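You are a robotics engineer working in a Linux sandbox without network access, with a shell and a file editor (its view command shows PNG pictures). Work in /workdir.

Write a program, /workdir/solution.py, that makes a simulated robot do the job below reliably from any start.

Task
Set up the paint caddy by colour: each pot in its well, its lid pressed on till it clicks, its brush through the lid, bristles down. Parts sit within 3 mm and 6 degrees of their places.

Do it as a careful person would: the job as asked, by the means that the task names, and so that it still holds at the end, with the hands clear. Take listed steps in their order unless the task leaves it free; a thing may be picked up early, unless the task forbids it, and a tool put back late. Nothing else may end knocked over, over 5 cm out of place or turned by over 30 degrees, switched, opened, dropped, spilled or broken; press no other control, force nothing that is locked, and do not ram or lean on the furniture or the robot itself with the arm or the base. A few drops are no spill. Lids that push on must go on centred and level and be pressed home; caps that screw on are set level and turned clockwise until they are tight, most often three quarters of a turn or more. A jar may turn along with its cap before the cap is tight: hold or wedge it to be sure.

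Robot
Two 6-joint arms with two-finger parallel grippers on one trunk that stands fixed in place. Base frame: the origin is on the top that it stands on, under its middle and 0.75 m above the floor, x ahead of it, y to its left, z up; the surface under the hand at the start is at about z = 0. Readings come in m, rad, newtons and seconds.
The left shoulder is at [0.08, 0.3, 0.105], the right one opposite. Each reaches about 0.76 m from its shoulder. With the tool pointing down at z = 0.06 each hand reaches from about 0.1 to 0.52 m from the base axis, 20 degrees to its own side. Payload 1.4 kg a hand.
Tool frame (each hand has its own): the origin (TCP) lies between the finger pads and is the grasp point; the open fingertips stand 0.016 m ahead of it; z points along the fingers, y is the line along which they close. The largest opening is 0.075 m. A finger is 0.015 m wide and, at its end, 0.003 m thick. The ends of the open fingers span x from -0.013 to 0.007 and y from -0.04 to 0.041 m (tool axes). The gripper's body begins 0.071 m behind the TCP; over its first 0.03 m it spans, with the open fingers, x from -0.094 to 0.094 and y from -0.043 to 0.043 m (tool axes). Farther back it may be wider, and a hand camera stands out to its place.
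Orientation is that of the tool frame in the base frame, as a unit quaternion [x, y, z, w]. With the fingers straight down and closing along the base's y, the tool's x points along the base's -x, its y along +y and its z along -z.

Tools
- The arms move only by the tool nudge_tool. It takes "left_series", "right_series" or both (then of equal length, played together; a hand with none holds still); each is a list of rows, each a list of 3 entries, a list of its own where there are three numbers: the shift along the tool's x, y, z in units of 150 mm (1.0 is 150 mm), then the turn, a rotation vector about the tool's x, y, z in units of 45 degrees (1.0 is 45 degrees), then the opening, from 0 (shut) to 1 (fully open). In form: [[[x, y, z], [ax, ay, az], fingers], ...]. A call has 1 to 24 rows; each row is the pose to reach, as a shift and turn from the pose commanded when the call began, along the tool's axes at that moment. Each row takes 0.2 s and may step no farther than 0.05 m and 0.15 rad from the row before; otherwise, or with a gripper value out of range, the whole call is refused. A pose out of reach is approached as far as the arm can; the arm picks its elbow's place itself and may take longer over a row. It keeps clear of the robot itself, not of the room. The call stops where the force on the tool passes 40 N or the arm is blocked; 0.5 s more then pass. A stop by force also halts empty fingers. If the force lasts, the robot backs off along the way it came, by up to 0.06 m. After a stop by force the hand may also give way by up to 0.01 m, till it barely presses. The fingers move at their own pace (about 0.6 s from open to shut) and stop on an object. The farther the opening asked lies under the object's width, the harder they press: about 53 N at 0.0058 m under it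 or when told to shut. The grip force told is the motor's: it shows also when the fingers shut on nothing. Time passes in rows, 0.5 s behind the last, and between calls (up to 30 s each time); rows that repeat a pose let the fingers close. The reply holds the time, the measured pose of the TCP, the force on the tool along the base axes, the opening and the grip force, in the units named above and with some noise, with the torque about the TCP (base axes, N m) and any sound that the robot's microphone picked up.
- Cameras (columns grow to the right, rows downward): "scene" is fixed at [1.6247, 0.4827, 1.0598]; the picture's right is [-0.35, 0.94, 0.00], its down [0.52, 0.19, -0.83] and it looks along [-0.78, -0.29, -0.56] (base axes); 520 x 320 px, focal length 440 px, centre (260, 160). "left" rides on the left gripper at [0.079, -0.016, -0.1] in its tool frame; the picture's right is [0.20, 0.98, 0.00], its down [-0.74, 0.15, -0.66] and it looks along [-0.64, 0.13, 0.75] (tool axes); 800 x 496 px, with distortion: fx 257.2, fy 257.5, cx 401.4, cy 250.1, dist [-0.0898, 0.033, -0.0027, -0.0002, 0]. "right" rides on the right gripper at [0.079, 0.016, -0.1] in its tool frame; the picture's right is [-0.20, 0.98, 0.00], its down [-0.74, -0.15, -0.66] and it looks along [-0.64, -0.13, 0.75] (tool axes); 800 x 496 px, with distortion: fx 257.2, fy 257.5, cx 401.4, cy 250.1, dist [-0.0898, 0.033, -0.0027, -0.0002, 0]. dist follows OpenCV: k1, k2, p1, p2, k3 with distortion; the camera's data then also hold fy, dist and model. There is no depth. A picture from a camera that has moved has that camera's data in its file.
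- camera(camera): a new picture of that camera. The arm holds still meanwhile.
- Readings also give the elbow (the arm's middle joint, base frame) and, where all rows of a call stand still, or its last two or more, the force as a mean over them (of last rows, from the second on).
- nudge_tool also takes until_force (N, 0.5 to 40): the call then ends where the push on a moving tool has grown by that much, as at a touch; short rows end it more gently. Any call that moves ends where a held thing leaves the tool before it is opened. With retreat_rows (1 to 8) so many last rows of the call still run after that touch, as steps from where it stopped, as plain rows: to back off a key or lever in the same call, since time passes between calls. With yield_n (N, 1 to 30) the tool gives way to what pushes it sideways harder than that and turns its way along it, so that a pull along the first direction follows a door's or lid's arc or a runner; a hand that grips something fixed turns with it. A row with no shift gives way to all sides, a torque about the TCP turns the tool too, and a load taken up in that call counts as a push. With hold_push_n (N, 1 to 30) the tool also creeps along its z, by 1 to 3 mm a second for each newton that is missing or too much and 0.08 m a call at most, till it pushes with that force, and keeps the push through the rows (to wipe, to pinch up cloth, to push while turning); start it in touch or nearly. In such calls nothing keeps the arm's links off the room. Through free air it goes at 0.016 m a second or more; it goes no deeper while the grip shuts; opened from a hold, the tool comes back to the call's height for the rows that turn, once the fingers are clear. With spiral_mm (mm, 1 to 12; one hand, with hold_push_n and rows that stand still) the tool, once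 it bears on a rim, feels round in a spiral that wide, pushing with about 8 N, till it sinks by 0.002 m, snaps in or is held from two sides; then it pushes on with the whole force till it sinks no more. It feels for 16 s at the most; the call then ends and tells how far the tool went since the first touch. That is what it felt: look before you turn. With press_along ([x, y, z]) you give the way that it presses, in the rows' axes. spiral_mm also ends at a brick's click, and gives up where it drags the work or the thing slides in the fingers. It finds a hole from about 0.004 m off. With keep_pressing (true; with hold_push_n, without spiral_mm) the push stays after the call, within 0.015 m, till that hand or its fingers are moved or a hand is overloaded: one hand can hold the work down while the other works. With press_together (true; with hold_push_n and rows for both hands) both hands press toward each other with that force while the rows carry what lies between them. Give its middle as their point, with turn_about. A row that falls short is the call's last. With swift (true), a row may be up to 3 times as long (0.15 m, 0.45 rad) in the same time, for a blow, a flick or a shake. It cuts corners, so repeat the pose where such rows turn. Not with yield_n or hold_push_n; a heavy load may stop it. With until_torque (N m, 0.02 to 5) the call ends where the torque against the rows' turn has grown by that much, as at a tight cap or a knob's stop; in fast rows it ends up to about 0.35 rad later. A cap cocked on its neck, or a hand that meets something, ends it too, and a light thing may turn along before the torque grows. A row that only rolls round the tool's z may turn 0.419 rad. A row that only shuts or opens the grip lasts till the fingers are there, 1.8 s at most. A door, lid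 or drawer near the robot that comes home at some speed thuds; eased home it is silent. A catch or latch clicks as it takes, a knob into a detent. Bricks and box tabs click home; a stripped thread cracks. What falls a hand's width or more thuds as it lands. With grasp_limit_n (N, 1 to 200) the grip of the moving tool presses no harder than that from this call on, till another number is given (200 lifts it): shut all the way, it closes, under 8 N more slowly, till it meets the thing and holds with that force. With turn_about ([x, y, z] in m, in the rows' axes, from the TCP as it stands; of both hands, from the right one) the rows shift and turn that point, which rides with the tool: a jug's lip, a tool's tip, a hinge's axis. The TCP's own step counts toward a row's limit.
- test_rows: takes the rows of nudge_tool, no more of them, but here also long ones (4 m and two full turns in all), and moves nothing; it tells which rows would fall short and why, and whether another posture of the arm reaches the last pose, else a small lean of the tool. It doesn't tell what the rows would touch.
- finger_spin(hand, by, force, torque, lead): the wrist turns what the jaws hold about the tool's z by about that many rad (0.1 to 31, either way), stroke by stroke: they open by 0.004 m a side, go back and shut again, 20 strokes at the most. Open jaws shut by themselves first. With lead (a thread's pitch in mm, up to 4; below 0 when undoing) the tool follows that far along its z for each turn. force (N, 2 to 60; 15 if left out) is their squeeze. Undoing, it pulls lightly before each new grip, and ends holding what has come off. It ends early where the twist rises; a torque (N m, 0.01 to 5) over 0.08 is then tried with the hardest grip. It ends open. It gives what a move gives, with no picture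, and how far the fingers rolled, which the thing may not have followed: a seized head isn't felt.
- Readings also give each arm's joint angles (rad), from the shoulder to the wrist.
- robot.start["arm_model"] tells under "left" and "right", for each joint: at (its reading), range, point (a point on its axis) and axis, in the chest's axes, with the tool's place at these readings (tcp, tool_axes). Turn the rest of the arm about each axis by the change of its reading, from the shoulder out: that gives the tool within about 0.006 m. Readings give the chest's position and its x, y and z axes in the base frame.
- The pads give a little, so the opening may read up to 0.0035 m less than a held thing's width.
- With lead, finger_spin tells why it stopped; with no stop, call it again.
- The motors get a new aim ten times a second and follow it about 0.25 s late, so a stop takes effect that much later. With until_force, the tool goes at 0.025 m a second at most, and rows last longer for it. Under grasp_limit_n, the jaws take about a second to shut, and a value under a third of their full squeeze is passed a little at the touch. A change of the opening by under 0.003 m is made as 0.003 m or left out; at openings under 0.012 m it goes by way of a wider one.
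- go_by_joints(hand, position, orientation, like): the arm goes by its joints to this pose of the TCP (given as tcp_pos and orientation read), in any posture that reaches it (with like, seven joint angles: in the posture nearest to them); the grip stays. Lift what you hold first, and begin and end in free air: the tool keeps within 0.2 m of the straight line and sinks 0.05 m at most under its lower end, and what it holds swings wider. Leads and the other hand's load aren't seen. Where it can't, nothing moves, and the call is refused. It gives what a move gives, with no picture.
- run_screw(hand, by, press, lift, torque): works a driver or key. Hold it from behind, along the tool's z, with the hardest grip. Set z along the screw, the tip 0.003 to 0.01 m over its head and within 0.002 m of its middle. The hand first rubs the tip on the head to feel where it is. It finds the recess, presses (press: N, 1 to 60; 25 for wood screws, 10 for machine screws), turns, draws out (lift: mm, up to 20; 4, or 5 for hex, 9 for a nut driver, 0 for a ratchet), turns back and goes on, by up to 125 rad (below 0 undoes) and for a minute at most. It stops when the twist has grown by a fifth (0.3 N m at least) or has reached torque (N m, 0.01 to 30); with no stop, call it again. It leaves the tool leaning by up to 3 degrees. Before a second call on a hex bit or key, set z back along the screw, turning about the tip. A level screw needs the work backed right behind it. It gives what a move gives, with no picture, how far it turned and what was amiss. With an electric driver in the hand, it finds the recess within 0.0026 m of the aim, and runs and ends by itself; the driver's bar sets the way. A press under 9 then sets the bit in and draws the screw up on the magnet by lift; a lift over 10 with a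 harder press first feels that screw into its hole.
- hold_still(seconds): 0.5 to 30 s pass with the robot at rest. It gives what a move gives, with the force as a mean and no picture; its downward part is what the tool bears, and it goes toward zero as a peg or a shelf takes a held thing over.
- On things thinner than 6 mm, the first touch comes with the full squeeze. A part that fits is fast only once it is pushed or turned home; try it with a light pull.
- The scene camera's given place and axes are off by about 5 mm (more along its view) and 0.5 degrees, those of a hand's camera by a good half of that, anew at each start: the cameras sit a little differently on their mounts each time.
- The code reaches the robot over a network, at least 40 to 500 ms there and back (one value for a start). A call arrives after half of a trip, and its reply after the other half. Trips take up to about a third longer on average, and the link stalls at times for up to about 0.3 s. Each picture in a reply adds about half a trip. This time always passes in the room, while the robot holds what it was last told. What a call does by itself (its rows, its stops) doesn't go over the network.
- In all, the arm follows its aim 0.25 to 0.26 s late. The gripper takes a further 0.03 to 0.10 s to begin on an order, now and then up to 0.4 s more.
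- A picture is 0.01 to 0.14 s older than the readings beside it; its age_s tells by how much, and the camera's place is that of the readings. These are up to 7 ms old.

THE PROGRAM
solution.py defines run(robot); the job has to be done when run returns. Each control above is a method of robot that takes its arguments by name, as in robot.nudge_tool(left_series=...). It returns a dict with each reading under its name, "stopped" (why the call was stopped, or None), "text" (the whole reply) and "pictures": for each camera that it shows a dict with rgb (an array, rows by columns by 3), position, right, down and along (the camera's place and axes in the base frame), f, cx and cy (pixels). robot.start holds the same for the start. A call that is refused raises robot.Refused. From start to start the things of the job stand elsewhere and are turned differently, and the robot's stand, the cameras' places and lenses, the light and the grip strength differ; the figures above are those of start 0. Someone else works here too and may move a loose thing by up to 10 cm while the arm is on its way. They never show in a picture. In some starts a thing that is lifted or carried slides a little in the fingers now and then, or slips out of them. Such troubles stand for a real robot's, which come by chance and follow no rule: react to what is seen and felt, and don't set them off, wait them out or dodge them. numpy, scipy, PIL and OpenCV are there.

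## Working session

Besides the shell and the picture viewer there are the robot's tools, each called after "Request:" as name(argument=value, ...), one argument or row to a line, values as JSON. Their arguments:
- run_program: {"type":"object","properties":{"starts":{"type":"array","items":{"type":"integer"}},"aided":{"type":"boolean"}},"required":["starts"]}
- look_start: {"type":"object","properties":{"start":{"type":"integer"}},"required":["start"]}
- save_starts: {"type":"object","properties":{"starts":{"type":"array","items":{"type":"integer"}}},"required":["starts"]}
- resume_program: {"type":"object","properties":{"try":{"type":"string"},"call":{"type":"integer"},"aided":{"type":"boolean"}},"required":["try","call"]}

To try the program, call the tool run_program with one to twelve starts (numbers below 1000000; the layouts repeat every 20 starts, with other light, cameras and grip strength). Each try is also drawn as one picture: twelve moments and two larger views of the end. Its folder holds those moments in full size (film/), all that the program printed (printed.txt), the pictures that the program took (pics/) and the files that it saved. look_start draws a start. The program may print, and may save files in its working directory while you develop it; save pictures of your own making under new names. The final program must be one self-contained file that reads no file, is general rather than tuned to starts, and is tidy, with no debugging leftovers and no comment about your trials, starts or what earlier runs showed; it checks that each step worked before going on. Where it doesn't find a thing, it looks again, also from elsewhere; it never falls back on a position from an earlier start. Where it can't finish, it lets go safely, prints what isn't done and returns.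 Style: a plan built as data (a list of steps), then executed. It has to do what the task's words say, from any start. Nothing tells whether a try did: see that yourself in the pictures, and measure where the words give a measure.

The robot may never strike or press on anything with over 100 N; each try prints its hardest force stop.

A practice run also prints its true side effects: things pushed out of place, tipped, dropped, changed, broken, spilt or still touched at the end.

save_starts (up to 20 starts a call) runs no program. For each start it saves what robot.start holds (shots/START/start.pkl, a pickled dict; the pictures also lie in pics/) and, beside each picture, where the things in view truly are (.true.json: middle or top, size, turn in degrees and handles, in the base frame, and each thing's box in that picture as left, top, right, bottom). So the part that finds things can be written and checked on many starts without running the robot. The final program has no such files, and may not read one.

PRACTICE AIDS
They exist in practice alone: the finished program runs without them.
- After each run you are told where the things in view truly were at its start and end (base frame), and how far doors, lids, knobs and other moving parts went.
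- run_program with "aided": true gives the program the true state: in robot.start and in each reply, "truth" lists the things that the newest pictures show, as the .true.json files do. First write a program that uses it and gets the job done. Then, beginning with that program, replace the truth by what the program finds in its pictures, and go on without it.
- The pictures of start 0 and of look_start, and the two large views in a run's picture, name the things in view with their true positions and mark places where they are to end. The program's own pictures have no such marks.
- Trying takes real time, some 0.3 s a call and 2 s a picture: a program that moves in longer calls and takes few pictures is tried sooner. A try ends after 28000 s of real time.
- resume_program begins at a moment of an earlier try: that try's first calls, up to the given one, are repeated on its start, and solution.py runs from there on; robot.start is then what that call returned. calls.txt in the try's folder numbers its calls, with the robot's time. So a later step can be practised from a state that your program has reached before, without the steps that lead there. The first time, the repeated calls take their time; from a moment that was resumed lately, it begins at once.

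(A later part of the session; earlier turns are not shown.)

```bash
cd /workdir && cat src/b_vision.py
```

```text
# ---------------------------------------------------------------- seeing

def camera_pose(picture):
    axes = np.transpose([picture["right"], picture["down"], picture["along"]])
    return pose(picture["position"], Rotation.from_matrix(axes).as_matrix())


def colour_labels(image):
    hue, strength, light = cv2.split(cv2.cvtColor(cv2.GaussianBlur(image, (0, 0), 0.7) / 255, cv2.COLOR_RGB2HSV))
    hue = np.where(hue > 330, hue - 360, hue)
    orange = ((hue < 26) & (strength > 0.33)) | ((hue < 33) & (strength > 0.68) & (light > 0.85))
    yellow = (hue > 38) & (hue < 75) & (strength > np.where(hue > 46, 0.33, 0.55))
    tests = [(hue < 9) & (strength > 0.3), (hue > 10) & orange, yellow,
             (hue > 95) & (hue < 165) & (strength > 0.2), (hue > 200) & (hue < 240) & (strength > 0.25),
             (hue > 248) & (hue < 305) & (strength > 0.18)]
    return np.select([test & (light > 0.04) for test in tests], range(6), PLAIN).astype(np.uint8)


class Fit:
    """The motion that brings a model onto the picture, its covariance, and how well the model then matches."""

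    def __init__(self, motion, doubt, matched, visible, total):
        self.motion, self.doubt, self.matched = motion, doubt, matched
        self.support = matched / max(visible, 1)
        self.coverage = visible / max(total, 1)

    def good(self, support=0.7, coverage=0.35):
        return self.support >= support and self.coverage >= coverage and self.matched >= 20


class View:
    """A picture from a hand camera; eye is the camera's pose."""

    def __init__(self, picture, eye):
        rgb = picture["rgb"].astype(np.float32)
        rows, columns = rgb.shape[:2]
        gripper = rgb[int(0.81 * rows):int(0.95 * rows), int(0.4 * columns):int(0.6 * columns)]
        grey = gripper.mean((0, 1)) * (0.96, 1, 0.975)
        self.image = rgb * (grey[1] / grey).astype(np.float32)
        self.labels = colour_labels(self.image)
        self.glare = cv2.GaussianBlur(rgb, (0, 0), 0.7).max(2) > 240  # overexposed: it may be of any colour
        self.labels[:2] = self.labels[-2:] = self.labels[:, :2] = self.labels[:, -2:] = BLIND
        self.focal = np.array([picture["f"], picture.get("fy", picture["f"])])
        self.centre = np.array([picture["cx"], picture["cy"]])
        self.distortion = picture.get("dist", np.zeros(5))
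        self.eye, self.anchored = eye, False

    def pixels(self, points, eye=None):
        eye = self.eye if eye is None else eye
        local = (points - eye[:3, 3]) @ eye[:3, :3]
        flat = np.clip(local[..., :2] / np.maximum(local[..., 2:], 1e-6), -4, 4)
        flat[local[..., 2] < 0.01] = 4
        x, y = flat[..., 0], flat[..., 1]
        k1, k2, p1, p2, k3 = self.distortion
        r = x * x + y * y
        skew = np.stack([2 * p1 * x * y + p2 * (r + 2 * x * x), p1 * (r + 2 * y * y) + 2 * p2 * x * y], -1)
        return (flat * (1 + r * (k1 + r * (k2 + r * k3)))[..., None] + skew) * self.focal + self.centre

    def label_at(self, pixels):
        """The pixels' labels, and whether they glare."""
        at = np.clip(np.rint(pixels), 0, np.array(self.labels.shape[::-1]) - 1).astype(int)
        labels = self.labels[at[..., 1], at[..., 0]]
        return labels, self.glare[at[..., 1], at[..., 0]] & (labels != BLIND)

    def cover_fingers(self, mount, opening):
        for hull in FINGER_HULLS:
            pair = [(hull + [0, opening / 2, 0]) * [1, side, 1] for side in (-1, 1)]
            for corners in pair if opening > 0.02 else [np.vstack(pair)]:  # a narrow gap lies in deep shade
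                shape = cv2.convexHull(np.rint(self.pixels(corners, mount)).astype(np.int32))
                cv2.fillConvexPoly(self.labels, shape, BLIND)
                cv2.polylines(self.labels, [shape], True, BLIND, 3)
        self.labels[int(0.75 * len(self.labels)):] = BLIND

    def edges(self, pixels, normals, colours, window):
        """How far along each normal the colour ends, whether it does, and whether that can be told."""
        offsets = np.arange(-window - 2, window + 2.01, 0.5)
        line = (pixels[:, None] + offsets[:, None] * normals[:, None]).astype(np.float32)
        values = cv2.remap(self.image, line[..., 0], line[..., 1], cv2.INTER_LINEAR)
        labels, glare = self.label_at(line)
        own = labels == colours[:, None]
        hue = unit((values * own[..., None]).sum(1, keepdims=True))
        values = values - 0.7 * hue * dot(values, hue)[..., None]  # shading counts less than a change of colour
        slope = np.linalg.norm(values[:, 6:-2] - values[:, 2:-6], axis=2)
        ends = (own | glare)[:, :-8] & ~own[:, 8:] & (labels[:, 8:] != BLIND)
        score = slope * ends * np.where(glare[:, 8:], 0.15, 1)
        rows, best = np.arange(len(pixels)), np.clip(score.argmax(1), 2, slope.shape[1] - 3)
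        best += np.stack([slope[rows, best + k] for k in (-1, 0, 1)]).argmax(0) - 1
        before, peak, after = (slope[rows, best + k] for k in (-1, 0, 1))
        fine = np.clip((after - before) / (2 * np.maximum(2 * peak - before - after, 1e-6)), -1, 1)
        inside, outside = len(offsets) // 2 - 5, len(offsets) // 2 + 5
        telling = (own | (labels == PLAIN) & ~glare)[:, inside] & (~own & (labels != BLIND))[:, outside]
        return offsets[4:-4][best] + 0.5 * fine, score.max(1) > 2, telling

    def align(self, things, pivot, spread, solids, windows=(10, 5, 3, 3), above=-1.0):
        """Fit the outlines of rigidly joined things, which may turn and shift by about spread in the frame pivot."""
        axes = block_diag(pivot[:3, :3], pivot[:3, :3], 1)
        values, prior = np.zeros(7), axes @ np.diag(np.r_[spread, SWELL] ** -2.0) @ axes.T
        step, swell = values[:6], values[6:]
        about, eye = pose(pivot[:3, 3]), self.eye[:3, 3]
        for window in windows:
            motion = moved(about, step) @ inverse(about)
            parts = [outline(t.kind, (motion @ t.frame)[None], eye, 64) for t in things]
            points, outward = (np.concatenate([part[k][part[2]] for part in parts]) for k in (0, 1))
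            colours = np.concatenate([np.full(p[2].sum(), COLOURS.index(t.colour)) for p, t in zip(parts, things)])
            points = carry(inverse(motion), points)
            total = (points[:, 2] > above).sum()
            keep = ~solids.hide(eye, points) & (points[:, 2] > above)
            points, outward, colours = points[keep], outward[keep], colours[keep]
            if len(points) < 8:
                return Fit(np.eye(4), np.eye(6), 0, 0, 1)
            now = carry(motion, points)
            start, tangent = self.pixels(now), unit(np.cross(outward, now - eye))
            normals = unit(self.pixels(now + 1e-4 * tangent) - start)[:, ::-1] * (1, -1)
            normals *= np.sign(dot(normals, self.pixels(now + 1e-4 * outward) - start))[:, None]
            offsets, found, telling = self.edges(start, normals, colours, window)
            for _ in range(4):
                now = carry(moved(about, step) @ inverse(about), points)
                here = self.pixels(now)
                miss = offsets - dot(here - start, normals) - swell
                slope = np.stack([dot(self.pixels(now + e) - here, normals) for e in 1e-5 * np.eye(3)], 1) / 1e-5
                jacobian = np.c_[np.cross(now - pivot[:3, 3] - step[3:], slope), slope, np.ones(len(now))]
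                weight = found / (1 + (miss / (0.2 * window)) ** 2)
                information = jacobian.T @ (jacobian * weight[:, None])
                values += np.linalg.solve(information + prior, jacobian.T @ (weight * miss) - prior @ values)
        matched = found & (np.abs(miss) < 1.2)
        self.drawn = getattr(self, "drawn", []) + [(here, matched, telling | matched)]  # dbg
        self.swell = swell[0]  # dbg
        doubt = np.linalg.inv(information + prior)[:6, :6]
        return Fit(moved(about, step) @ inverse(about), doubt, matched.sum(), (telling | matched).sum(), total)

    def votes(self, kind, colour, frames, above=-1.0):
        """For each frame, from -1 to 1, how well the colour's pixels agree with the thing being there."""
        points, outward, valid = outline(kind, frames, self.eye[:3, 3], 16)
        valid = valid & (points[..., 2] > above)
        (inside, glare), (outside, _) = (self.label_at(self.pixels(points + d * outward)) for d in (-0.003, 0.003))
        own = COLOURS.index(colour)
        agree = (inside == own) & (outside != own) & (outside != BLIND)
        return ((agree & valid).sum(1) - ((inside == PLAIN) & ~glare & valid).sum(1)) / np.maximum(valid.sum(1), 1)

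    def ring_grids(self):
        """Sets of six discs, one of each colour, that lie as the wells do; the likeliest first."""
        cell = 0.004
        grid = spots(cell, CADDY_TOP)
        labels = self.label_at(self.pixels(grid))[0]
        radius = np.hypot(*np.mgrid[-14:15, -14:15]) * cell
        disc, rim = radius < 0.032, (radius > 0.042) & (radius < 0.054)
        kernel = (disc / disc.sum() - rim / rim.sum()).astype(np.float32)
        discs = []
        for own in range(6):
            match = cv2.filter2D((labels == own).astype(np.float32), -1, kernel, borderType=cv2.BORDER_CONSTANT)
            for _ in range(3):
                _, best, _, (column, row) = cv2.minMaxLoc(match)
                if best > 0.5:
                    discs.append((own, grid[row, column]))
                cv2.circle(match, (column, row), 12, 0, -1)
        grids = []
        for (_, a), (_, b), (_, c) in itertools.permutations(discs, 3):
            along, across = b - a, c - a
            lengths = np.linalg.norm([along, across], axis=1)
            if np.abs(lengths - WELL_PITCH).max() > 0.028 or np.cross(across, along)[2] < 0.85 * lengths.prod():
                continue
            wanted = np.array([a + i * across + j * along for i in range(2) for j in range(3)])
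            misses = np.linalg.norm(wanted[:, None] - np.array([d[1] for d in discs]), axis=2)
            chosen = [discs[k] for k in misses.argmin(1)]
            if misses.min(1).max() < 0.028 and len({d[0] for d in chosen}) == 6:
                grids.append((misses.min(1).sum(), chosen))
        return [chosen for _, chosen in sorted(grids, key=lambda g: g[0])]


def finger_mount(views, mount, opening):
    """The camera's pose on the hand, shifted till the fingers' edges lie where the pictures show them."""
    share = np.linspace(0.08, 0.92, 12)[:, None]
    points = np.concatenate([(a + share * (b - a) + [0, opening / 2, 0]) * [1, side, 1]
                             for side in (-1, 1) for a, b in FINGER_EDGES])
    runs = np.diff(views[0].pixels(points, mount).reshape(6, 12, 2)[:, ::11], axis=1)
    normals = np.repeat(unit(runs[:, 0, ::-1] * (1, -1)), 12, axis=0)
    images = [cv2.GaussianBlur(np.log(view.image + 20), (0, 0), 1.0) for view in views]
    best = np.zeros(3)
    for reach, fine in (((8, 8, 16), 1.0), ((1, 1, 2), 0.25)):
        steps = np.meshgrid(*(np.arange(-r, r + 0.01, fine * r / reach[0]) for r in reach))
        shifts = best + np.stack(steps, -1).reshape(-1, 3) / 1000 @ mount[:3, :3].T
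        at = views[0].pixels(points - shifts[:, None], mount)
        score = 0
        for image in images:
            sides = [(at + d * normals).astype(np.float32) for d in (-1, 1)]
            one, other = (cv2.remap(image, s[..., 0], s[..., 1], cv2.INTER_LINEAR) for s in sides)
            score = score + np.sqrt(np.linalg.norm(one - other, axis=2)).mean(1)
        best = shifts[np.argmax(score)]
    return pose(best) @ mount
```

```bash
cd /workdir && cat src/d_job.py
```

```text
# ---------------------------------------------------------------- the job

class Job:
    YAWS = np.radians(np.arange(-180, 180, 7.5))
    TILTS = np.radians(np.arange(5, 46, 5))

    def __init__(self, robot):
        self.robot, self.table = robot, Table()
        self.arms = [Arm(robot, name) for name in ("left", "right")]
        self.surveyed, self.mat, self.working, self.lookouts = False, None, None, {}
        for arm in self.arms:
            joints = arm.postures(range(-60, 101, 16), np.arange(0.14, 0.5, 0.05), [0.21], (-40, 0, 40), (-6, 14, 29))
            self.lookouts[arm] = joints[arm.clearance(joints, FULL_OPENING, Solids([POLE]), 0.17) > 0.015]

    # Getting about and looking.

    def go(self, arm, joints):
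        floor = MAT + size("pot" if self.surveyed else "brush")[1]
        arm.offset = np.eye(4)
        route = arm.route(joints, self.table.solids(arm.held), floor - 0.005)
        dbg("go", arm.name, len(route), mm(arm.true(route)[:, :3, 3]).round().tolist())
        arm.follow(route)

    def park(self, arm):
        self.go(arm, arm.postures([-25], [0.27], [0.21], [0], [22])[0])

    def travel(self, arm, joints):
        """Go there, with the other arm out of the way."""
        if self.working not in (None, arm):
            self.park(self.working)
        self.working = arm
        self.go(arm, joints)

    def travel_to(self, arm, tool):
        arm.offset = np.eye(4)
        joints, reachable = arm.solve(tool, margin=0.03)
        if not reachable:
            raise Trouble(f"the {arm.name} arm can't reach")
        self.travel(arm, joints)

    def look(self, arm):
        """Take a picture, and correct the arm's idea of its pose by it."""
        view = arm.picture()
        view.cover_fingers(arm.mount, arm.opening + 0.002 * bool(arm.held))
        if arm.held:
            arm.held.frame = arm.here @ arm.in_hand
        self.table.anchor(arm, view)
        dbg(later(view))
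        return view

    def lookout(self, arms, points, used=(), weights=1.0):
        """The arm and the posture that show the most of the points, unlike the postures used so far."""
        choices = []
        for arm in arms:
            joints = self.lookouts[arm]
            near = distance(arm.true(joints)[:, None, :3, 3], points)
            worth = (arm.sees(joints, points) * (1 - near) * weights).sum(1)
            for old in used:
                worth *= np.minimum(distance(joints, old) / 1.2, 1)
            choices.append((worth.max(), arm, joints[worth.argmax()]))
        return max(choices, key=lambda choice: choice[0])[1:]

    def sweep(self, arms, around, spread, count):
        """So many arms and postures from which the table is seen, first around a place and then ever farther."""
        points, used = spots(0.03, MAT).reshape(-1, 3), []
        weights = np.exp(-distance(points[:, :2], around[:2]) / spread) * (self.table.solids().distance(points) > 0)
        for _ in range(count):
            arm, joints = self.lookout(arms, points, used, weights)
            weights[arm.sees(joints, points)] *= 0.1
            used.append(joints)
            yield arm, joints

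    def survey(self):
        """Look the table over, calibrate both arms on the caddy, and find the parts."""
        table, shots = self.table, []

        def shoot(arm, joints):
            self.travel(arm, joints)
            view = arm.picture()
            shots.append((arm, arm.joints, view))
            return shots[-1]

        def sight(arm, joints, view, trusting):
            view.eye = arm.true(joints) @ arm.mount
            view.cover_fingers(arm.mount, FULL_OPENING)
            guess = table.caddy if trusting else table.spot_caddy(view)
            if guess is not None and table.sight(arm, joints, view, guess):
                table.caddy = guess if table.caddy is None else table.caddy
                table.calibrate([a for a in self.arms if a.sightings])

        for arm in self.arms:
            arm.take_up()
            heading = np.arctan2(-arm.here[1, 0], -arm.here[0, 0])
            arm.glide(pose((*arm.here[:2, 3], 0.21), pointing(heading, np.radians(26))))
        for arm in self.arms:
            tour = [joints for _, joints in self.sweep([arm], arm.points[0] + (0.22, -0.08 * arm.side, 0), 0.15, 4)]
            own = [shoot(arm, joints) for joints in sorted(tour, key=lambda joints: joints[0] * arm.side)]
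            arm.mount = finger_mount([shot[2] for shot in own], arm.mount, FULL_OPENING)
            dbg("mount", mm(arm.mount[:3, 3]))
            for shot in own:
                sight(*shot, trusting=False)
        for arm in self.arms[::-1]:
            used = [shot[1] for shot in shots if shot[0] is arm]
            for count in range(7):
                if count >= 2 and len(arm.sightings) >= 3:
                    break
                wells = carry(pose((0.35, 0, CADDY_TOP)) if table.caddy is None else table.caddy, WELLS)
                used.append(self.lookout([arm], wells, used)[1])
                sight(*shoot(arm, used[-1]), trusting=bool(arm.sightings))
        if not all(arm.sightings for arm in self.arms):
            raise Trouble("the caddy wasn't found")
        for arm, joints, view in shots:
            if not any(joints is sighting[0] for sighting in arm.sightings):
                sight(arm, joints, view, trusting=True)
        for arm, joints, view in shots:
            view.eye = arm.true(joints) @ arm.mount
        dbg("caddy", desc(table.caddy), table.layout, [mm(a.errors) for a in self.arms])
        for thing in table.parts.values():
            frame = table.search([shot[2] for shot in shots], thing, table.caddy[:3, 3], np.inf)
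            if frame is not None:
                table.record(thing, frame)
        dbg([keep(shot[2]) for shot in shots])
        for thing in table.parts.values():
            self.find(thing)
        self.surveyed = True
        feet = [t.frame[:2, 3] for t in table.parts.values() if t.frame is not None and lean(t.frame) < 6]
        corners = carry(table.caddy, np.array([(x, y, 0) for x in (-1, 1) for y in (-1, 1)]) * CADDY_HALF)
        self.mat = cv2.convexHull(np.float32(feet + list(corners[:, :2])))

    def find(self, thing):
        """Look for a part whose place isn't known, from ever new places; gives whether it is known now."""
        kin = [t.last_seen for t in self.table.parts.values() if t.kind == thing.kind and t.last_seen is not None]
        around = np.mean(kin or [self.table.caddy[:3, 3]], axis=0) if thing.last_seen is None else thing.last_seen
        for arm, joints in self.sweep(self.arms, around, 0.2 if thing.last_seen is None else 0.06, 8):
            if thing.sure:
                break
            dbg("find", thing)
            self.travel(arm, joints)
            self.table.track(self.look(arm), around)
        return thing.sure

    # Choosing how.

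    def rate(self, arm, thing, frames, grips, lift):
        """The costs of gripping the part at these frames in these ways."""
        force = PRESS[3] * (thing.kind == "lid" and frames[..., 2, 3].max() > CADDY_TOP)
        return arm.rate(frames @ grips, lift, GRIP_OPENING[thing.kind], self.table.solids(thing), force)

    def rate_grips(self, arm, thing, frame, lift):
        """The least cost for each tilt of gripping the part at this frame, and the yaw that gives it."""
        costs = self.rate(arm, thing, frame, grip_on(thing.kind, self.YAWS[None], self.TILTS[:, None]), lift)
        return costs.min(1) + ((np.degrees(self.TILTS) - BEST_TILT[thing.kind]) / 18) ** 2, self.YAWS[costs.argmin(1)]

    def choose(self, thing):
        """The arm and grip for the part's next move, and where to; by way of the mat if no arm can do it all."""
        seat = self.table.seat(thing)
        picks = {arm: self.rate_grips(arm, thing, thing.frame, LIFT) for arm in self.arms}
        puts = {arm: self.rate_grips(arm, thing, pose(seat), hover(thing, seat))[0] for arm in self.arms}
        choices = []

        def offer(arm, foot, costs, extra):
            total = picks[arm][0] + costs + extra
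            k = total.argmin()
            choices.append((total[k], arm, grip_on(thing.kind, picks[arm][1][k], self.TILTS[k]), foot, k))

        for arm in self.arms:
            offer(arm, seat, puts[arm], 1.5 * (arm is not self.working))
        if min(choice[0] for choice in choices) > 22 and thing.kind != "brush":
            for first, second in itertools.product(self.arms, repeat=2):
                if np.isfinite(picks[first][0].min() + puts[second].min()):
                    for foot in self.free_spots(thing, first, second):
                        there = {arm: self.rate_grips(arm, thing, pose(foot), LIFT)[0] for arm in {first, second}}
                        offer(first, foot, there[first], (there[second] + puts[second]).min())
        cost, arm, grip, foot, k = min(choices, key=lambda choice: choice[0])
        dbg("choose", thing, desc(thing.frame), arm.name, "cost %.1f" % cost, "tilt", np.degrees(self.TILTS[k]).round(), "yaw", np.degrees(picks[arm][1][k]).round(), "relay" if foot is not seat else "", mm(foot))
        return (arm, grip, foot) if np.isfinite(cost) else None

    def free_spots(self, thing, *arms):
        """A few free places on the mat, the nearest to the arms first."""
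        feet = spots(0.015, MAT).reshape(-1, 3)
        feet = feet[[cv2.pointPolygonTest(self.mat, (x, y), True) > 0 for x, y, _ in feet.tolist()]]
        feet = feet[self.table.solids().distance(feet + 0.01 * UP) > thing.radius + 0.016]
        reach = np.max([np.abs(distance(feet, arm.points[0]) - 0.33) for arm in arms], axis=0)
        chosen = []
        for foot in feet[reach.argsort()]:
            if len(chosen) < 10 and all(distance(foot, other) > 0.035 for other in chosen):
                chosen.append(foot)
        return chosen

    # Handling.

    def lower(self, arm, goal, point, entry, tolerance, stride):
        """Lower the tool onto a goal pose, keeping a point of the hand on its plumb line.

        From entry above the goal on, it may meet something; gives how far above the goal it ends.
        """
        def off():
            return carry(arm.here, point[None])[0] - carry(goal, point[None])[0]

        def sink(height):
            arm.creep(raised(arm.here, height - off()[2]), point, -off()[:2])
            dbg("   sink %.1f" % mm(height), mm(off()), mm(step_to(arm.here, goal)[:3]), arm.force)

        free = arm.force[2]
        for _ in range(8):
            gap, askew = off()[2] - entry, np.linalg.norm(step_to(goal, arm.here)[:3])
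            if arm.force[2] > free + 2 * TOUCH or askew > 0.07:
                return off()[2]
            if gap < 0.002 or (gap < 0.008 and np.linalg.norm(off()[:2]) < tolerance):
                break
            if gap > 0.012 and askew > 0.008:
                arm.creep(raised(goal, entry + gap - 0.006))
                dbg("   turn", mm(off()), mm(step_to(arm.here, goal)[:3]), arm.force)
            else:
                sink(entry + max(0.55 * gap, 0.0015))
        free = arm.force[2]
        for _ in range(int(entry / stride) + 6):
            if off()[2] < 0.0012 or arm.force[2] > free + TOUCH:
                break
            sink(max(off()[2] - stride, 0))
        return off()[2]

    def pick(self, arm, thing, grip):
        """Grip a part and lift it, unless it is seen to be home after all."""
        entry = thing.height - GRIP_HEIGHT[thing.kind] + 0.009
        planned, arm.grip = thing.frame @ grip, GRIP_OPENING[thing.kind]
        self.travel_to(arm, raised(planned, entry + 0.028))
        if thing not in self.table.track(self.look(arm), thing.middle):
            thing.sure = False
            raise Trouble("it isn't seen where it was")
        if self.table.home(thing):
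            return
        tool = thing.frame @ grip
        change = step_to(tool, planned)
        dbg("pick", thing, desc(thing.frame), "change", mm(change), "hand off", mm(step_to(arm.here, tool)))
        room = arm.clearance(arm.solve(tool[None])[0], arm.grip, self.table.solids(thing), 0.0)[0]
        if np.linalg.norm(change[3:]) > 0.015 or np.linalg.norm(change[:3]) > 0.15 or room < 0.002:
            raise Trouble("things have moved")
        if self.lower(arm, tool, PINCH, entry, 0.002, 0.012) > 0.004:
            raise Trouble("the fingers met something")
        in_hand = inverse(arm.here) @ thing.frame
        axis = unit(in_hand[:3, 2] * (1, 0, 1))
        held_at = carry(in_hand, UP[None] * GRIP_HEIGHT[thing.kind])[0] * (1, 0, 1)
        arm.in_hand = standing(held_at - axis * GRIP_HEIGHT[thing.kind], axis)
        arm.held, arm.jolted, thing.sure = thing, False, False
        arm.set_grip(0.0)
        self.check_grip(arm)
        if thing.kind == "brush" and self.table.on_caddy(thing.middle):
            self.draw_out(arm)
        else:
            arm.glide(raised(arm.here, LIFT))
        self.check_grip(arm)

    def draw_out(self, arm):
        """Draw the held brush out of its lid, along its own axis."""
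        start, point = arm.here @ arm.in_hand, arm.in_hand[:3, 3]
        for _ in range(14):
            drawn = carry(arm.here, point[None])[0] - start[:3, 3]
            if drawn[2] < LIFT - 0.005:
                astray = drawn - start[:3, 2] * drawn[2] / start[2, 2]
                arm.creep(pose(STRIDE["brush"] * start[:3, 2]) @ arm.here, point, -astray[:2])
                dbg("   draw", mm(drawn), mm(astray), arm.force)

    def check_grip(self, arm):
        if not arm.holding():
            raise Trouble("it isn't in the fingers")

    def line_up(self, arm, foot):
        """Bring the held part upright above a place, and measure it there; gives the tool's pose for putting it down."""
        thing, table = arm.held, self.table
        lift = hover(thing, foot)
        for _ in range(3):
            frames = pose(foot, turn(np.outer(self.YAWS, UP)))
            costs = self.rate(arm, thing, frames, inverse(arm.in_hand), lift)
            if np.isinf(costs.min()):
                raise Trouble("it can't be put there as it is held")
            frame, before = frames[costs.argmin()], arm.in_hand
            self.travel_to(arm, raised(frame, lift) @ inverse(before))
            self.check_grip(arm)
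            view = self.look(arm)
            measured = table.measure_load(arm, view)
            if thing.kind == "lid" and foot[2] > MAT and not table.verify(view, table.beneath(thing)[0]):
                raise Trouble("its pot isn't in the well")
            change = step_to(arm.in_hand, before)
            if measured and np.linalg.norm(change[:3]) < 0.1 and np.linalg.norm(change[3:]) < 0.012:
                break
        dbg("hover", thing, desc(pose(-foot) @ arm.here @ arm.in_hand), truth(thing, self.table))
        return frame @ inverse(arm.in_hand)

    def insert(self, arm, foot):
        """Lower the held part into a place, trying again beside it where it meets an edge."""
        thing, clicks = arm.held, arm.clicks
        entry, pause, stride = mouth(thing, foot) - foot[2], PAUSE[thing.kind], STRIDE[thing.kind]
        for aside in ASIDE[:2] if foot[2] <= MAT and thing.kind != "brush" else ASIDE:
            tool, point = self.line_up(arm, foot + aside), arm.in_hand[:3, 3]
            arm.glide(raised(tool, entry + 0.024))
            self.look(arm)
            dbg("near", thing, desc(pose(-foot) @ arm.here @ arm.in_hand), truth(thing, self.table))
            left = pause + self.lower(arm, raised(tool, pause), point, entry - pause, 0.0006, stride)
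            if pause and left < pause + 0.004:
                self.look(arm)
                dbg("pause", thing, desc(pose(-foot) @ arm.here @ arm.in_hand), truth(thing, self.table))
                left = self.lower(arm, pose(-aside) @ tool, point, 0.0, 0.0006, stride)
            dbg("left %.1f" % mm(left), thing, "BLOCKED" * int(left >= JAMMED[thing.kind]))
            self.check_grip(arm)
            if left < JAMMED[thing.kind] and (thing.kind != "lid" or foot[2] <= MAT or self.press_on(arm, clicks)):
                return
            self.lift_out(arm)
        raise Trouble("it doesn't go in")

    def lift_out(self, arm):
        """Raise the held part straight up, clear of whatever it was to go into."""
        arm.jolted = True
        arm.glide(raised(arm.here, max(HOVER[arm.held.kind] - (arm.here @ arm.in_hand)[2, 3], 0.002)))

    def press_on(self, arm, clicks):
        """Press the held lid ever harder, till the arm has heard more than so many clicks; gives whether it has."""
        top = carry(arm.in_hand, UP[None] * arm.held.height)[0]
        with suppress(Trouble):
            for force in PRESS:
                if arm.clicks > clicks:
                    break
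                arm.press(top, force)
                dbg("press", force, desc(pose(-self.table.seat(arm.held)) @ arm.here @ arm.in_hand), arm.force, arm.clicks)
            arm.press(top, 2)
        arm.held.clicked = arm.clicks > clicks
        return arm.held.clicked

    def let_go(self, arm):
        thing, arm.held = arm.held, None
        self.table.record(thing, arm.here @ arm.in_hand, sure=False)
        arm.set_grip(GRIP_OPENING[thing.kind])
        arm.glide(raised(arm.here, thing.height - GRIP_HEIGHT[thing.kind] + 0.04))

    def put(self, arm, foot):
        """Put the held part into a place, and see that it is there."""
        thing = arm.held
        self.insert(arm, foot)
        thing.placings += 1
        self.let_go(arm)
        self.table.recheck(self.look(arm), thing, thing.frame)
        dbg("placed", thing, thing.sure, "home", self.table.home(thing), truth(thing, self.table))

    def set_down(self, arm):
        """Put a part that can't go home on the mat, or else let it go where it meets something."""
        thing = arm.held
        sleeve = self.table.sleeves.get(thing.colour) if thing.kind == "brush" else None
        for foot in [sleeve.frame[:3, 3]] if sleeve else self.free_spots(thing, arm)[:4]:
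            with suppress(Trouble, self.robot.Refused):
                if arm.held and arm.holding():
                    self.lift_out(arm)
                    self.put(arm, foot)
        if arm.held and arm.holding():
            drop = (arm.here @ arm.in_hand)[2, 3] - MAT
            with suppress(Trouble, self.robot.Refused):
                self.lower(arm, raised(arm.here, -drop), arm.in_hand[:3, 3], drop, 0.002, 0.008)
            self.let_go(arm)

    def recover(self, arm):
        """After trouble, get the hand empty, open and clear."""
        arm.shunned = np.vstack([arm.shunned, arm.joints])
        with suppress(Trouble, self.robot.Refused):
            if arm.held and arm.holding():
                self.set_down(arm)
        with suppress(Trouble, self.robot.Refused):
            if arm.held:
                thing, arm.held = arm.held, None
                self.table.record(thing, arm.here @ arm.in_hand, sure=False)
                thing.forget()
                arm.set_grip(GRIP_OPENING[thing.kind])
            arm.glide(raised(arm.here, np.clip(0.2 - arm.here[2, 3], 0.01, 0.05)))

    # The steps.

    def set_up(self, thing):
        """Bring a part home."""
        for _ in range(6):
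            if self.table.home(thing) or not all(map(self.table.home, self.table.beneath(thing))):
                return
            try:
                if not self.find(thing):
                    return
                if not (self.table.home(thing) or thing.clicked):
                    move = self.choose(thing)
                    if move is None:
                        return
                    arm, grip, foot = move
                    self.pick(arm, thing, grip)
                    if arm.held:
                        self.put(arm, foot)
                    dbg(checkpoint(self))
            except (Trouble, self.robot.Refused) as trouble:
                print(f"{thing}: {trouble}")
                dbg("TROUBLE", checkpoint(self))
                self.recover(self.working)

    def inspect(self):
        """Look the caddy over, to see that all is still in its place."""
        arm, joints = self.lookout([self.working], carry(self.table.caddy, WELLS))
        self.travel(arm, joints)
        view = self.look(arm)
        for colour in COLOURS:
            pot, lid, brush = (self.table.parts[kind, colour] for kind in KINDS)
            self.table.verify(view, brush if lid.clicked else pot)

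    def plan(self):
        """All pots, then the lids, then the brushes; of each kind the far row first."""
        def order(thing):
            x, y, _ = self.table.seat(thing) - self.table.caddy[:3, 3]
            return KINDS.index(thing.kind), x < 0, y

        parts = sorted(self.table.parts.values(), key=order)
        if ONLY: parts = [p for p in parts if p.colour in ONLY]  # dbg
        return [(self.set_up, thing) for thing in parts] + [(self.inspect,)]

    def undone(self):
        if ONLY: return [str(t) for t in self.table.parts.values() if t.colour in ONLY and not self.table.home(t)]  # dbg
        return [str(thing) for thing in self.table.parts.values() if not self.table.home(thing)]


def mouth(thing, foot):
    """The height from which on a part may meet something on its way down to a place."""
    if foot[2] > MAT:
        return MOUTH[thing.kind]
    return SLEEVE_TOP if thing.kind == "brush" else MAT + 0.008


def hover(thing, foot):
    """How far above its place a part is brought before it is lowered."""
    return HOVER[thing.kind] - foot[2]


ONLY = None  # dbg


def run(robot):
    job = Job(robot)
    try:
        job.survey()
        plan = job.plan()
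        for _ in range(3):
            if job.undone():
                for action, *arguments in plan:
                    action(*arguments)
    except (Trouble, robot.Refused) as trouble:
        print(f"Stopped: {trouble}.")
    with suppress(Trouble, robot.Refused):
        job.park(job.working)
    print(f"Not done: {', '.join(job.undone())}." if job.undone() else "The caddy is set up.")
```

```bash
cd /workdir && cat src/c_arm.py; cat dev/lib.py dev/replay.py dev/build.py dev/t_survey.py
```

```text
# ---------------------------------------------------------------- the arms

class Arm:
    """One arm: its kinematics, what has been learnt of its errors, and its moves.

    The robot reads and is commanded in poses that are off by some degrees; true(joints) is the corrected pose.
    """

    JOINTS = [0, 1, 3, 4, 5, 6]
    TRAVEL = np.array([0.4, 0.35, 0.25, 0.2, 0.2, 0.1])  # metres that a radian of each joint counts for
    STIFFNESS = np.array([80, 80, 80, 40, 10, 10])  # N m a radian
    # Joint offsets, sag of three joints, turn and shift of the tool, shift of the base.
    ERROR_SPREAD = np.array([0.02] + [0.04] * 5 + [0.05] * 3 + [0.01] * 3 + [0.003] * 3 + [0.002] * 3)

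    def __init__(self, robot, name):
        self.robot, self.name = robot, name
        model, chest = robot.start["arm_model"][name], np.array(robot.start["chest position"])
        self.zero, self.limits, self.points, axes = (
            np.array(model[key], float)[self.JOINTS] for key in ("at", "range", "point", "axis"))
        self.points, self.axes = self.points + chest, unit(axes)
        self.tool = pose(model["tcp"] + chest, Rotation.from_matrix(np.transpose(model["tool_axes"])).as_matrix())
        wrist = self.points[5] + self.axes[5] * dot(self.points[4] - self.points[5], self.axes[5])
        self.wrist = carry(inverse(self.tool), wrist[None])
        self.links = np.linalg.norm(np.diff(np.vstack([self.points[1:4], wrist]), axis=0), axis=1)
        self.angles_at_zero = self.angles(self.tool)
        self.signs = np.sign(np.diag(self.angles(self.chain(self.zero + 0.01 * np.eye(6))[0]) - self.angles_at_zero))
        self.side = np.sign(self.points[0, 1])
        self.foot = Solids([POLE, (pose(self.points[0] * (1, 1, 0) - (0.028, 0, 0)), FOOT_HALF, False)])
        self.errors, self.offset, self.sightings = np.zeros(len(self.ERROR_SPREAD)), np.eye(4), []
        self.held, self.in_hand, self.jolted = None, None, False
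        self.grip, self.clicks = FULL_OPENING, 0
        self.note(robot.start)
        self.command, self.shunned = self.reading, np.empty((0, 6))
        self.mount = self.given_mount = inverse(self.reading) @ camera_pose(robot.start["pictures"][name])

    def chain(self, joints):
        """The tool's pose and the joints' places."""
        frame, places = np.eye(4), []
        for k, (point, axis) in enumerate(zip(self.points, self.axes)):
            spin = turn(np.multiply.outer(joints[..., k] - self.zero[k], axis))
            frame = frame @ pose(point - spin @ point, spin)
            places.append(carry(frame, point[None])[..., 0, :])
        return frame @ self.tool, np.stack(places, -2)

    def angles(self, frames):
        """The joints' angles but for their zeros and signs; NaN out of reach."""
        wrist = carry(frames, self.wrist)[..., 0, :] - self.points[0]
        heading = np.arctan2(wrist[..., 1], wrist[..., 0])
        axes = turn(np.multiply.outer(-heading, UP)) @ frames[..., :3, :3]
        pitch = np.arctan2(axes[..., 0, 2], -axes[..., 2, 2]) - np.pi / 2
        shoulder = self.points[1] - self.points[0]
        out = np.hypot(wrist[..., 0], wrist[..., 1]) - np.hypot(*shoulder[:2]) - self.links[2] * np.cos(pitch)
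        up = wrist[..., 2] - shoulder[2] - self.links[2] * np.sin(pitch)
        upper, fore = self.links[:2]
        cosine = (out ** 2 + up ** 2 - upper ** 2 - fore ** 2) / (2 * upper * fore)
        bend = np.arccos(np.where(np.abs(cosine) < 1, cosine, np.nan))
        rise = np.arctan2(up, out) + np.arctan2(fore * np.sin(bend), upper + fore * np.cos(bend))
        hinge = np.stack([np.sin(pitch), 0 * pitch, -np.cos(pitch)], -1)
        roll = np.arctan2(dot(hinge, axes[..., 1]), dot(hinge, axes[..., 0]))
        return np.stack([heading, rise, bend, pitch - rise + bend, np.arcsin(axes[..., 1, 2]), roll], -1)

    def joints_for(self, readings):
        return self.zero + self.signs * (self.angles(readings) - self.angles_at_zero)

    def modelled(self, joints, errors):
        tool, places = self.chain(joints)
        middle = (tool[..., None, :3, 3] + places[..., 3:4, :]) / 2
        lever = np.linalg.norm(middle[..., :2] - self.points[0, :2], axis=-1) - np.linalg.norm(
            places[..., 1:4, :2] - self.points[0, :2], axis=-1)
        joints = joints + errors[:6]
        joints[..., 1:4] += errors[6:9] * lever
        return pose(errors[15:]) @ self.chain(joints)[0] @ pose(errors[12:15], turn(errors[9:12]))

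    def misses(self, errors, caddy):
        """How badly these errors explain the sightings of the caddy."""
        joints, eyes, seen, weights = (np.array(part) for part in zip(*self.sightings))
        expected = eyes @ inverse(self.modelled(joints, errors) @ self.mount) @ caddy
        return np.r_[np.ravel(weights @ step_to(expected, seen)[..., None]), errors / self.ERROR_SPREAD]

    def true(self, joints):
        return self.offset @ self.modelled(joints, self.errors)

    def solve(self, goals, margin=0.1):
        """The joints that truly bring the tool to the goals, and whether they keep clear of their limits."""
        readings, lost = goals, False
        for _ in range(4):
            joints = self.joints_for(readings)
            lost = np.isnan(joints).any(-1)
            joints = np.where(lost[..., None], self.zero, joints)
            better = readings @ inverse(self.true(joints)) @ goals
            readings = np.where(lost[..., None, None], readings, better)
        room = np.minimum(joints - self.limits[:, 0], self.limits[:, 1] - joints).min(-1)
        return joints, ~lost & (room > margin) & (self.bend(joints) > 0.15 + 2 * margin)

    def bend(self, joints):
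        """How far the elbow is from straight."""
        return (joints[..., 2] - self.zero[2]) * self.signs[2] + self.angles_at_zero[2]

    def balls(self, opening):
        """Balls (x, y, z, radius) that fill the hand."""
        boom = np.linspace((-0.01, 0, -0.11), self.mount[:3, 3] + (0.003, 0, -0.003), 7)
        fingers = [(FINGER_BALLS + [0, opening / 2, 0, 0]) * [1, side, 1, 1] for side in (-1, 1)]
        return np.vstack([*fingers, BODY_BALLS, np.c_[boom, [0.009] * 6 + [0.018]]])

    def leeway(self, joints, opening):
        """How far the hand is from what the robot reckons to be its own body, for each row of joints."""
        (tool, places), balls = self.chain(joints), self.balls(opening)
        hand, upper_arm = carry(tool, balls[:, :3]), np.linspace(places[:, 1], places[:, 2], 7, axis=1)
        own = distance(hand[:, :, None], upper_arm[:, None]).min(2) - 0.048
        return (np.minimum(own, self.foot.distance(hand) - 0.004) - balls[:, 3]).min(1)

    def clearance(self, joints, opening, solids, floor, loaded=True):
        """The least distance of the arm and its load from the solids, the floor and the robot, for each row."""
        balls = self.balls(opening)
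        if self.held and loaded:
            load = self.held.balls()
            balls = np.vstack([balls, np.c_[carry(self.in_hand, load[:, :3]), load[:, 3]]])
        hand, places = carry(self.true(joints), balls[:, :3]), self.chain(joints + self.errors[:6])[1]
        links = np.hstack([np.linspace(places[:, k], places[:, k + 1], 7, axis=1) for k in (1, 2)] + [places[:, 4:5]])
        near = np.minimum(solids.distance(hand), hand[..., 2] - floor) - balls[:, 3]
        return np.min([near.min(1), solids.distance(links).min(1) - 0.038, self.leeway(joints, opening)], axis=0)

    def note(self, reply):
        rotation = Rotation.from_quat(reply[f"{self.name}_orientation"]).as_matrix()
        self.posture = np.array(reply[f"{self.name}_joint angles"])
        self.read(pose(reply[f"{self.name}_tcp_pos"], rotation))
        self.opening = reply[f"{self.name}_finger_gap"]
        self.force = np.array(reply[f"{self.name}_ft_force"])
        self.clicks += any(sound in str(reply.get("heard")) for sound in ("snap", "click"))

    def read(self, reading):
        self.reading, self.joints = reading, self.joints_for(reading)
        if np.isnan(self.joints).any():
            self.joints = self.posture[self.JOINTS]

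    def picture(self):
        picture = self.robot.camera(camera=self.name)["pictures"][self.name]
        self.read(camera_pose(picture) @ inverse(self.given_mount))
        self.offset = np.eye(4)
        return View(picture, self.here @ self.mount)

    def holding(self):
        dbg("gap %.1f" % mm(self.opening))
        return -0.006 < self.opening - 2 * self.held.radius < 0.003

    @property
    def here(self):
        return self.true(self.joints)

    def take_up(self):
        """Make the robot's command a known one: at the start, and after a stop."""
        self.command = raised(self.reading, 0.004)
        orientation = Rotation.from_matrix(self.command[:3, :3]).as_quat()
        with suppress(self.robot.Refused):
            self.note(self.robot.go_by_joints(hand=self.name, position=self.command[:3, 3].tolist(),
                                              orientation=orientation.tolist(), like=self.posture.tolist()))

    def play(self, commands):
        """Go through poses in the robot's own terms."""
        while len(commands):
            part, commands = np.array(commands[:24]), commands[24:]
            steps = step_to(inverse(self.command) @ part, np.eye(4))
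            rows = [[(s[3:] / 0.15).tolist(), (s[:3] / (np.pi / 4)).tolist(), self.grip / FULL_OPENING] for s in steps]
            reply = self.robot.nudge_tool(**{f"{self.name}_series": rows})
            self.note(reply)
            self.command = part[-1]
            if reply["stopped"] or "out of reach" in reply["text"]:
                self.take_up()
                raise Trouble(f"the {self.name} arm was stopped: {reply['stopped'] or 'out of reach'}")

    def aim(self, command, pace=0.015):
        """Move the command in a straight line."""
        step = step_to(command, self.command)
        count = int(np.ceil(max(np.linalg.norm(step[3:]) / pace, np.linalg.norm(step[:3]) / 0.08, 1e-9)))
        self.play(moved(self.command, np.outer(np.arange(1, count + 1) / count, step)))

    def joints_at(self, goal):
        joints, reachable = self.solve(goal, margin=0.0)
        if not reachable:
            raise Trouble(f"the {self.name} arm can't reach")
        return joints

    def glide(self, goal):
        """Move straight to a true pose, give or take the lag of the joints."""
        self.aim(self.chain(self.joints_at(goal))[0])

    def levers(self, joints, point):
        """How a point of the hand moves with each joint."""
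        places = carry(self.true(joints[..., None, :] + 1e-4 * np.eye(7, 6)), point[None])[..., 0, :]
        return (places[..., :6, :] - places[..., 6:, :]) / 1e-4

    def creep(self, goal, point=UP * 0, aside=(0, 0)):
        """Take a short step to a true pose, keeping the lag of the joints so that it cancels.

        On the way a point of the hand is shifted aside, without the shoulder, which sticks the most.
        """
        step = self.joints_at(goal) - self.joints
        step[[0, 2, 3]] += np.linalg.solve(self.levers(self.joints, point)[[0, 2, 3]].T, (*aside, 0))
        lag = self.joints_for(self.command) - self.joints
        lag[(lag * step < 0) & (np.abs(step) > (0.001, 0.004, 0.004, 0.004, 0.004, 0.004))] = 0
        self.aim(self.chain(self.joints + lag + step)[0], pace=0.012)

    def pressing(self, joints, point, force):
        """The aims of the springy joints that push a point of the hand straight down with this force."""
        return joints - force * self.levers(joints, point)[..., 2] / self.STIFFNESS

    def press(self, point, force):
        self.aim(self.chain(self.pressing(self.joints, point, force))[0], pace=0.006)

    def follow(self, route):
        """Go through the joint angles of a route, easing in and out at each of them."""
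        commands = []
        for start, end in zip(route, route[1:]):
            poses = self.chain(np.linspace(start, end, 21))[0]
            steps = step_to(poses[1:], poses[:-1])
            need = max(np.linalg.norm(steps[:, 3:], axis=1).max() / 0.026,
                       np.linalg.norm(steps[:, :3], axis=1).max() / 0.08)
            share = np.linspace(0, 1, int(20 * need) + 3)[1:]
            share = share - 0.5 * np.sin(2 * np.pi * share) / (2 * np.pi)
            commands += list(self.chain(start + np.outer(share, end - start))[0])
        self.play(commands + commands[-1:])

        self.grip = opening
        try:
            self.play([self.command])
        except Trouble:
            self.play([self.command])  # from where it has stopped

    def postures(self, azimuths, radii, heights, turns, tilts):
        """The reachable ones of all such postures; angles are in degrees and count toward the other arm."""
        azimuth, radius, height, swing, tilt = np.array(list(itertools.product(azimuths, radii, heights, turns, tilts))).T
        azimuth, yaw = -self.side * np.radians([azimuth, azimuth + swing])
        places = np.c_[self.points[0, :2] + radius[:, None] * np.c_[np.cos(azimuth), np.sin(azimuth)], height]
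        joints, reachable = self.solve(pose(places, pointing(yaw, np.radians(tilt))))
        return joints[reachable]

    def sees(self, joints, points):
        """Which of the points lie in the clear part of the picture, for each row of joints."""
        local = carry(inverse(self.true(joints) @ self.mount), points)
        x, y = local[..., 0] / local[..., 2], local[..., 1] / local[..., 2]
        ahead = (local[..., 2] > 0) & (np.linalg.norm(local, axis=-1) < SIGHT)
        return ahead & (np.abs(x) < 1.1) & (y > -0.8) & (y < -0.15)

    def rate(self, tools, lift, opening, solids, force):
        """The cost of working and pressing at each of the tool poses, coming from and leaving to lift above it."""
        joints, reachable = self.solve(backed(tools[..., None, :, :], np.linspace(0, lift, 4)))
        reachable = reachable.all(-1)
        costs, joints = np.full(reachable.shape, np.inf), joints[reachable]
        if len(joints):
            room = self.clearance(joints.reshape(-1, 6), opening, solids, MAT - 0.012, False).reshape(-1, 4).min(1)
            pressed = self.pressing(joints[:, 0], PINCH, force)
            room = np.minimum(room, self.leeway(pressed, opening) + 0.004)
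            joints = np.hstack([joints, pressed[:, None]])
            wrist = joints[:, 0, 4:] - self.limits[4:].mean(1)
            end = np.minimum(joints - self.limits[:, 0], self.limits[:, 1] - joints).min((1, 2))
            bend = self.bend(joints).min(1)
            strain = dot(wrist, wrist * (2.0, 0.4)) + 0.05 / np.maximum(end, 1e-3) + 0.3 / bend ** 2
            strain += 3 * (distance(joints[:, :1], self.shunned) < 0.3).sum(1)
            costs[reachable] = np.where(room > 0.004, 0.04 / np.clip(room, 0.004, 0.02) + strain, np.inf)
        return costs

    def route(self, goal, solids, floor):
        """Joint angles to go through on a clear way to the goal."""
        def room(joints):
            return self.clearance(joints, max(self.opening, self.grip), solids, floor)

        def clear(a, b):
            length = distance(*self.true(np.array([a, b]))[:, :3, 3]) + 0.1 * np.abs(b - a).max()
            joints = np.linspace(a, b, int(length / 0.014) + 3)
            from_ends = distance(self.true(joints)[:, None, :3, 3], self.true(ends)[:, :3, 3])
            return (room(joints) > np.minimum((at_ends + 0.15 * from_ends).min(1), 0.018)).all()

        ends = np.array([self.joints, goal])
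        at_ends = np.minimum(room(ends), 0.018) - 0.003
        if clear(*ends):
            return ends
        random = np.random.default_rng(0)
        for scatter in (0.15, 0.3, 0.5):
            vias = ends[0] + np.outer(random.uniform(-0.2, 1.2, 500).clip(0, 1), ends[1] - ends[0])
            vias += scatter * random.normal(size=vias.shape) * (0.7, 1, 1, 1, 0.5, 0.5)
            vias = vias[((vias > self.limits[:, 0] + 0.1) & (vias < self.limits[:, 1] - 0.1)).all(1)]
            vias = vias[self.bend(vias) > 0.35]
            nodes = np.vstack([ends, vias[room(vias) > 0.022][:90]])
            costs = distance(nodes[:, None] * self.TRAVEL, nodes * self.TRAVEL) + 0.05
            checked = set()
            for _ in range(250):
                lengths, onward = dijkstra(costs, indices=1, return_predecessors=True)
                if np.isinf(lengths[0]):
                    break
                path = [0]
                while path[-1] != 1:
                    path.append(onward[path[-1]])
                for a, b in zip(path, path[1:]):
                    if (a, b) not in checked and not clear(nodes[a], nodes[b]):
                        costs[a, b] = costs[b, a] = 0
                        break
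                    checked.add((a, b))
                else:
                    return nodes[path]
        raise Trouble(f"no clear way for the {self.name} arm")
import pickle,time,sys,json,glob,os,io,contextlib
_src=''.join(open(os.environ.get('SRC','/workdir/src')+'/'+f).read() for f in ['a_base.py','b_vision.py','c_arm.py','c2_table.py','d_job.py'])
_p=f'/tmp/lib_src{os.getpid()%10}.py'; open(_p,'w').write(_src+open('/workdir/dev/shim.py').read())
exec(compile(open(_p).read(),_p,'exec'))
quiet=lambda: contextlib.redirect_stdout(io.StringIO())
def count(run): return len(glob.glob(f'/tmp/st/{run}/s*.pkl'))
def load(run,n):
    job,arm,eye,last,tr=pickle.load(open(f'/tmp/st/{run}/s{n:03d}.pkl','rb'))
    for t in list(job.table.parts.values())+list(job.table.sleeves.values()):
        if not hasattr(t,'sure'):
            t.sure=t.frame is not None and not t.carried; t.placings=0
        t.radius,t.height=size(t.kind)
    for a in job.arms: a.__dict__.setdefault("jolted",False)
    return job,arm,eye,last,tr
def state(run,n,look=False):
    job,arm,eye,last,tr=load(run,n); _STATE['truth']=tr; _STATE['pics']=n
    v=View(dict(last['meta'],rgb=cv2.imread(last['path'])[...,::-1]),eye)
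    if look:
        class R:
            def camera(s,camera): return dict(pictures={camera:dict(last['meta'],rgb=cv2.imread(last['path'])[...,::-1])})
        arm.robot=R()
        with quiet():
            v=job.look(arm)
            if arm.held and look!='only': v.measured=job.table.measure_load(arm,v)
    return job,arm,v
def montage(views,cols=2,scale=2,crop=(150,650,0,350)):
    ims=[]
    for v in views:
        i=draw(v,scale)[crop[2]*scale:crop[3]*scale,crop[0]*scale:crop[1]*scale].copy(); cv2.putText(i,str(v.number),(5,i.shape[0]-8),0,.8,(255,255,255),2); ims.append(i)
    while len(ims)%cols: ims.append(0*ims[0])
    cv2.imwrite('/workdir/v.png',np.vstack([np.hstack(ims[i:i+cols]) for i in range(0,len(ims),cols)]))
"""replay.py RUN_START [own] [prof] [ov]: feed a run's replies to its own solution.py (own) or the current one; states go to /tmp/st/RUN_START, overlays to /tmp/ov"""
import sys,pickle,glob,os,numpy as np,cv2,shutil
run=glob.glob("/workdir/runs/%03d_start%s"%(int(sys.argv[1].split("_")[0]),(sys.argv[1].split("_")+["*"])[1]))[0]
start,log=pickle.load(open(run+'/log.pkl','rb'))
pics=sorted((f for f in glob.glob(run+'/pics/*.png') if not os.path.basename(f).startswith('000')),key=lambda f:int(os.path.basename(f).split('_')[0]))
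class End(BaseException): pass
LAST={}
class Robot:
    replay=True
    class Refused(Exception): pass
    def __init__(s): s.start=start; s.i=0; s.p=0
    def __getattr__(s,name):
        def call(**kw):
            if s.i>=len(log): raise End('log ends')
            n,k,r=log[s.i]; s.i+=1
            if n!=name: raise End(f'diverged at {s.i}: {name} for {n}')
            if n=='camera':
                LAST.update(meta=list(r['pictures'].values())[0],path=pics[s.p])
                r=dict(r); r['pictures']={c:dict(p,rgb=cv2.imread(pics[s.p])[...,::-1]) for c,p in r['pictures'].items()}; s.p+=1
            return r
        return call
path=run+'/solution.py' if 'own' in sys.argv else '/workdir/solution.py'
G={}; exec(compile(open(path).read(),path,'exec'),G)
G['checkpoint']=lambda *a,**k:None
if 'ov' in sys.argv:
    shutil.rmtree('/tmp/ov',ignore_errors=True); os.makedirs('/tmp/ov'); G['KEEP_DIR']='/tmp/ov'
if 'prof' not in sys.argv:
    D='/tmp/st/'+sys.argv[1]; shutil.rmtree(D,ignore_errors=True); os.makedirs(D)
    _pic=G['Arm'].picture; _ji=G['Job'].__init__; J=[]
    def ji(self,r): J.append(self); _ji(self,r)
    G['Job'].__init__=ji
    def picture(arm):
        v=_pic(arm); lo,J[0].lookouts=J[0].lookouts,None
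        pickle.dump((J[0],arm,v.eye,dict(LAST),G['_STATE'].get('truth')),open(f'{D}/s{v.number:03d}.pkl','wb')); J[0].lookouts=lo; return v
    G['Arm'].picture=picture
def go():
    try: G['run'](Robot())
    except End as e: print(e)
if 'prof' in sys.argv:
    import cProfile,pstats; cProfile.run('go()','/tmp/prof'); pstats.Stats('/tmp/prof').sort_stats('cumtime').print_stats(45)
else: go()
import sys,re
src=''.join(open('/workdir/src/'+f).read() for f in ['a_base.py','b_vision.py','c_arm.py','c2_table.py','d_job.py'])
if 'final' in sys.argv:
    src=''.join(l for l in src.splitlines(True) if not l.rstrip().endswith('# dbg') and not l.lstrip().startswith('dbg('))
else:
    src+=open('/workdir/dev/shim.py').read()
    for a in sys.argv[1:]:
        if a.endswith('.pkl'):
            import base64,zlib
            src+='\nRESUME=%r\n'%base64.b64encode(zlib.compress(open(a,'rb').read())).decode()
        elif a.endswith('.py'): src+='\n'+open(a).read()
        elif '=' in a: src+='\n'+a+'\n'
open('/workdir/solution.py','w').write(src)
"""t_survey.py RUN_START...: redo the survey's searches with the current code"""
exec(open('/workdir/dev/t_err.py').read().split("if __name__")[0])
class End(BaseException): pass
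for name in sys.argv[1:]:
    run=glob.glob("/workdir/runs/%03d_start%s"%(int(name.split("_")[0]),name.split("_")[1]))[0]
    start,log=pickle.load(open(run+'/log.pkl','rb'))
    pics=sorted((f for f in glob.glob(run+'/pics/*.png') if not os.path.basename(f).startswith('000')),key=lambda f:int(os.path.basename(f).split('_')[0]))
    cams=[l[2] for l in log if l[0]=='camera']
    class Robot:
        class Refused(Exception): pass
        def __init__(s): s.start=start; s.p=0
        def camera(s,camera):
            r=dict(cams[s.p]); 
            if camera not in r['pictures']: raise End
            r['pictures']={c:dict(p,rgb=cv2.imread(pics[s.p])[...,::-1]) for c,p in r['pictures'].items()}; s.p+=1; return r
    Arm.take_up=lambda a:None; Arm.glide=lambda a,g:None; Job.travel=lambda *a:None; Job.find=lambda *a:None
    job=Job(Robot())
    try:
        with quiet(): job.survey()
    except End: print('diverged')
    T=job.table; M=to_true(T); tr={}
    for c in cams[:job.robot.p]:
        for x in c.get('truth') or []: tr[x['name'],tuple(x['centre'])]=x
    out=[]
    for k in KINDS:
        row=[]
        for c in COLOURS:
            t=T.parts[k,c]
            if t.frame is None: row.append('  --'); continue
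            e=min(distance(np.array(x['centre'])[:2],carry(M,t.middle[None])[0][:2]) for x in tr.values() if k in x['name'])
            row.append('%4.0f'%mm(e))
        out.append(k+''.join(row))
    print(name,job.robot.p,*out,sep='  ')
```

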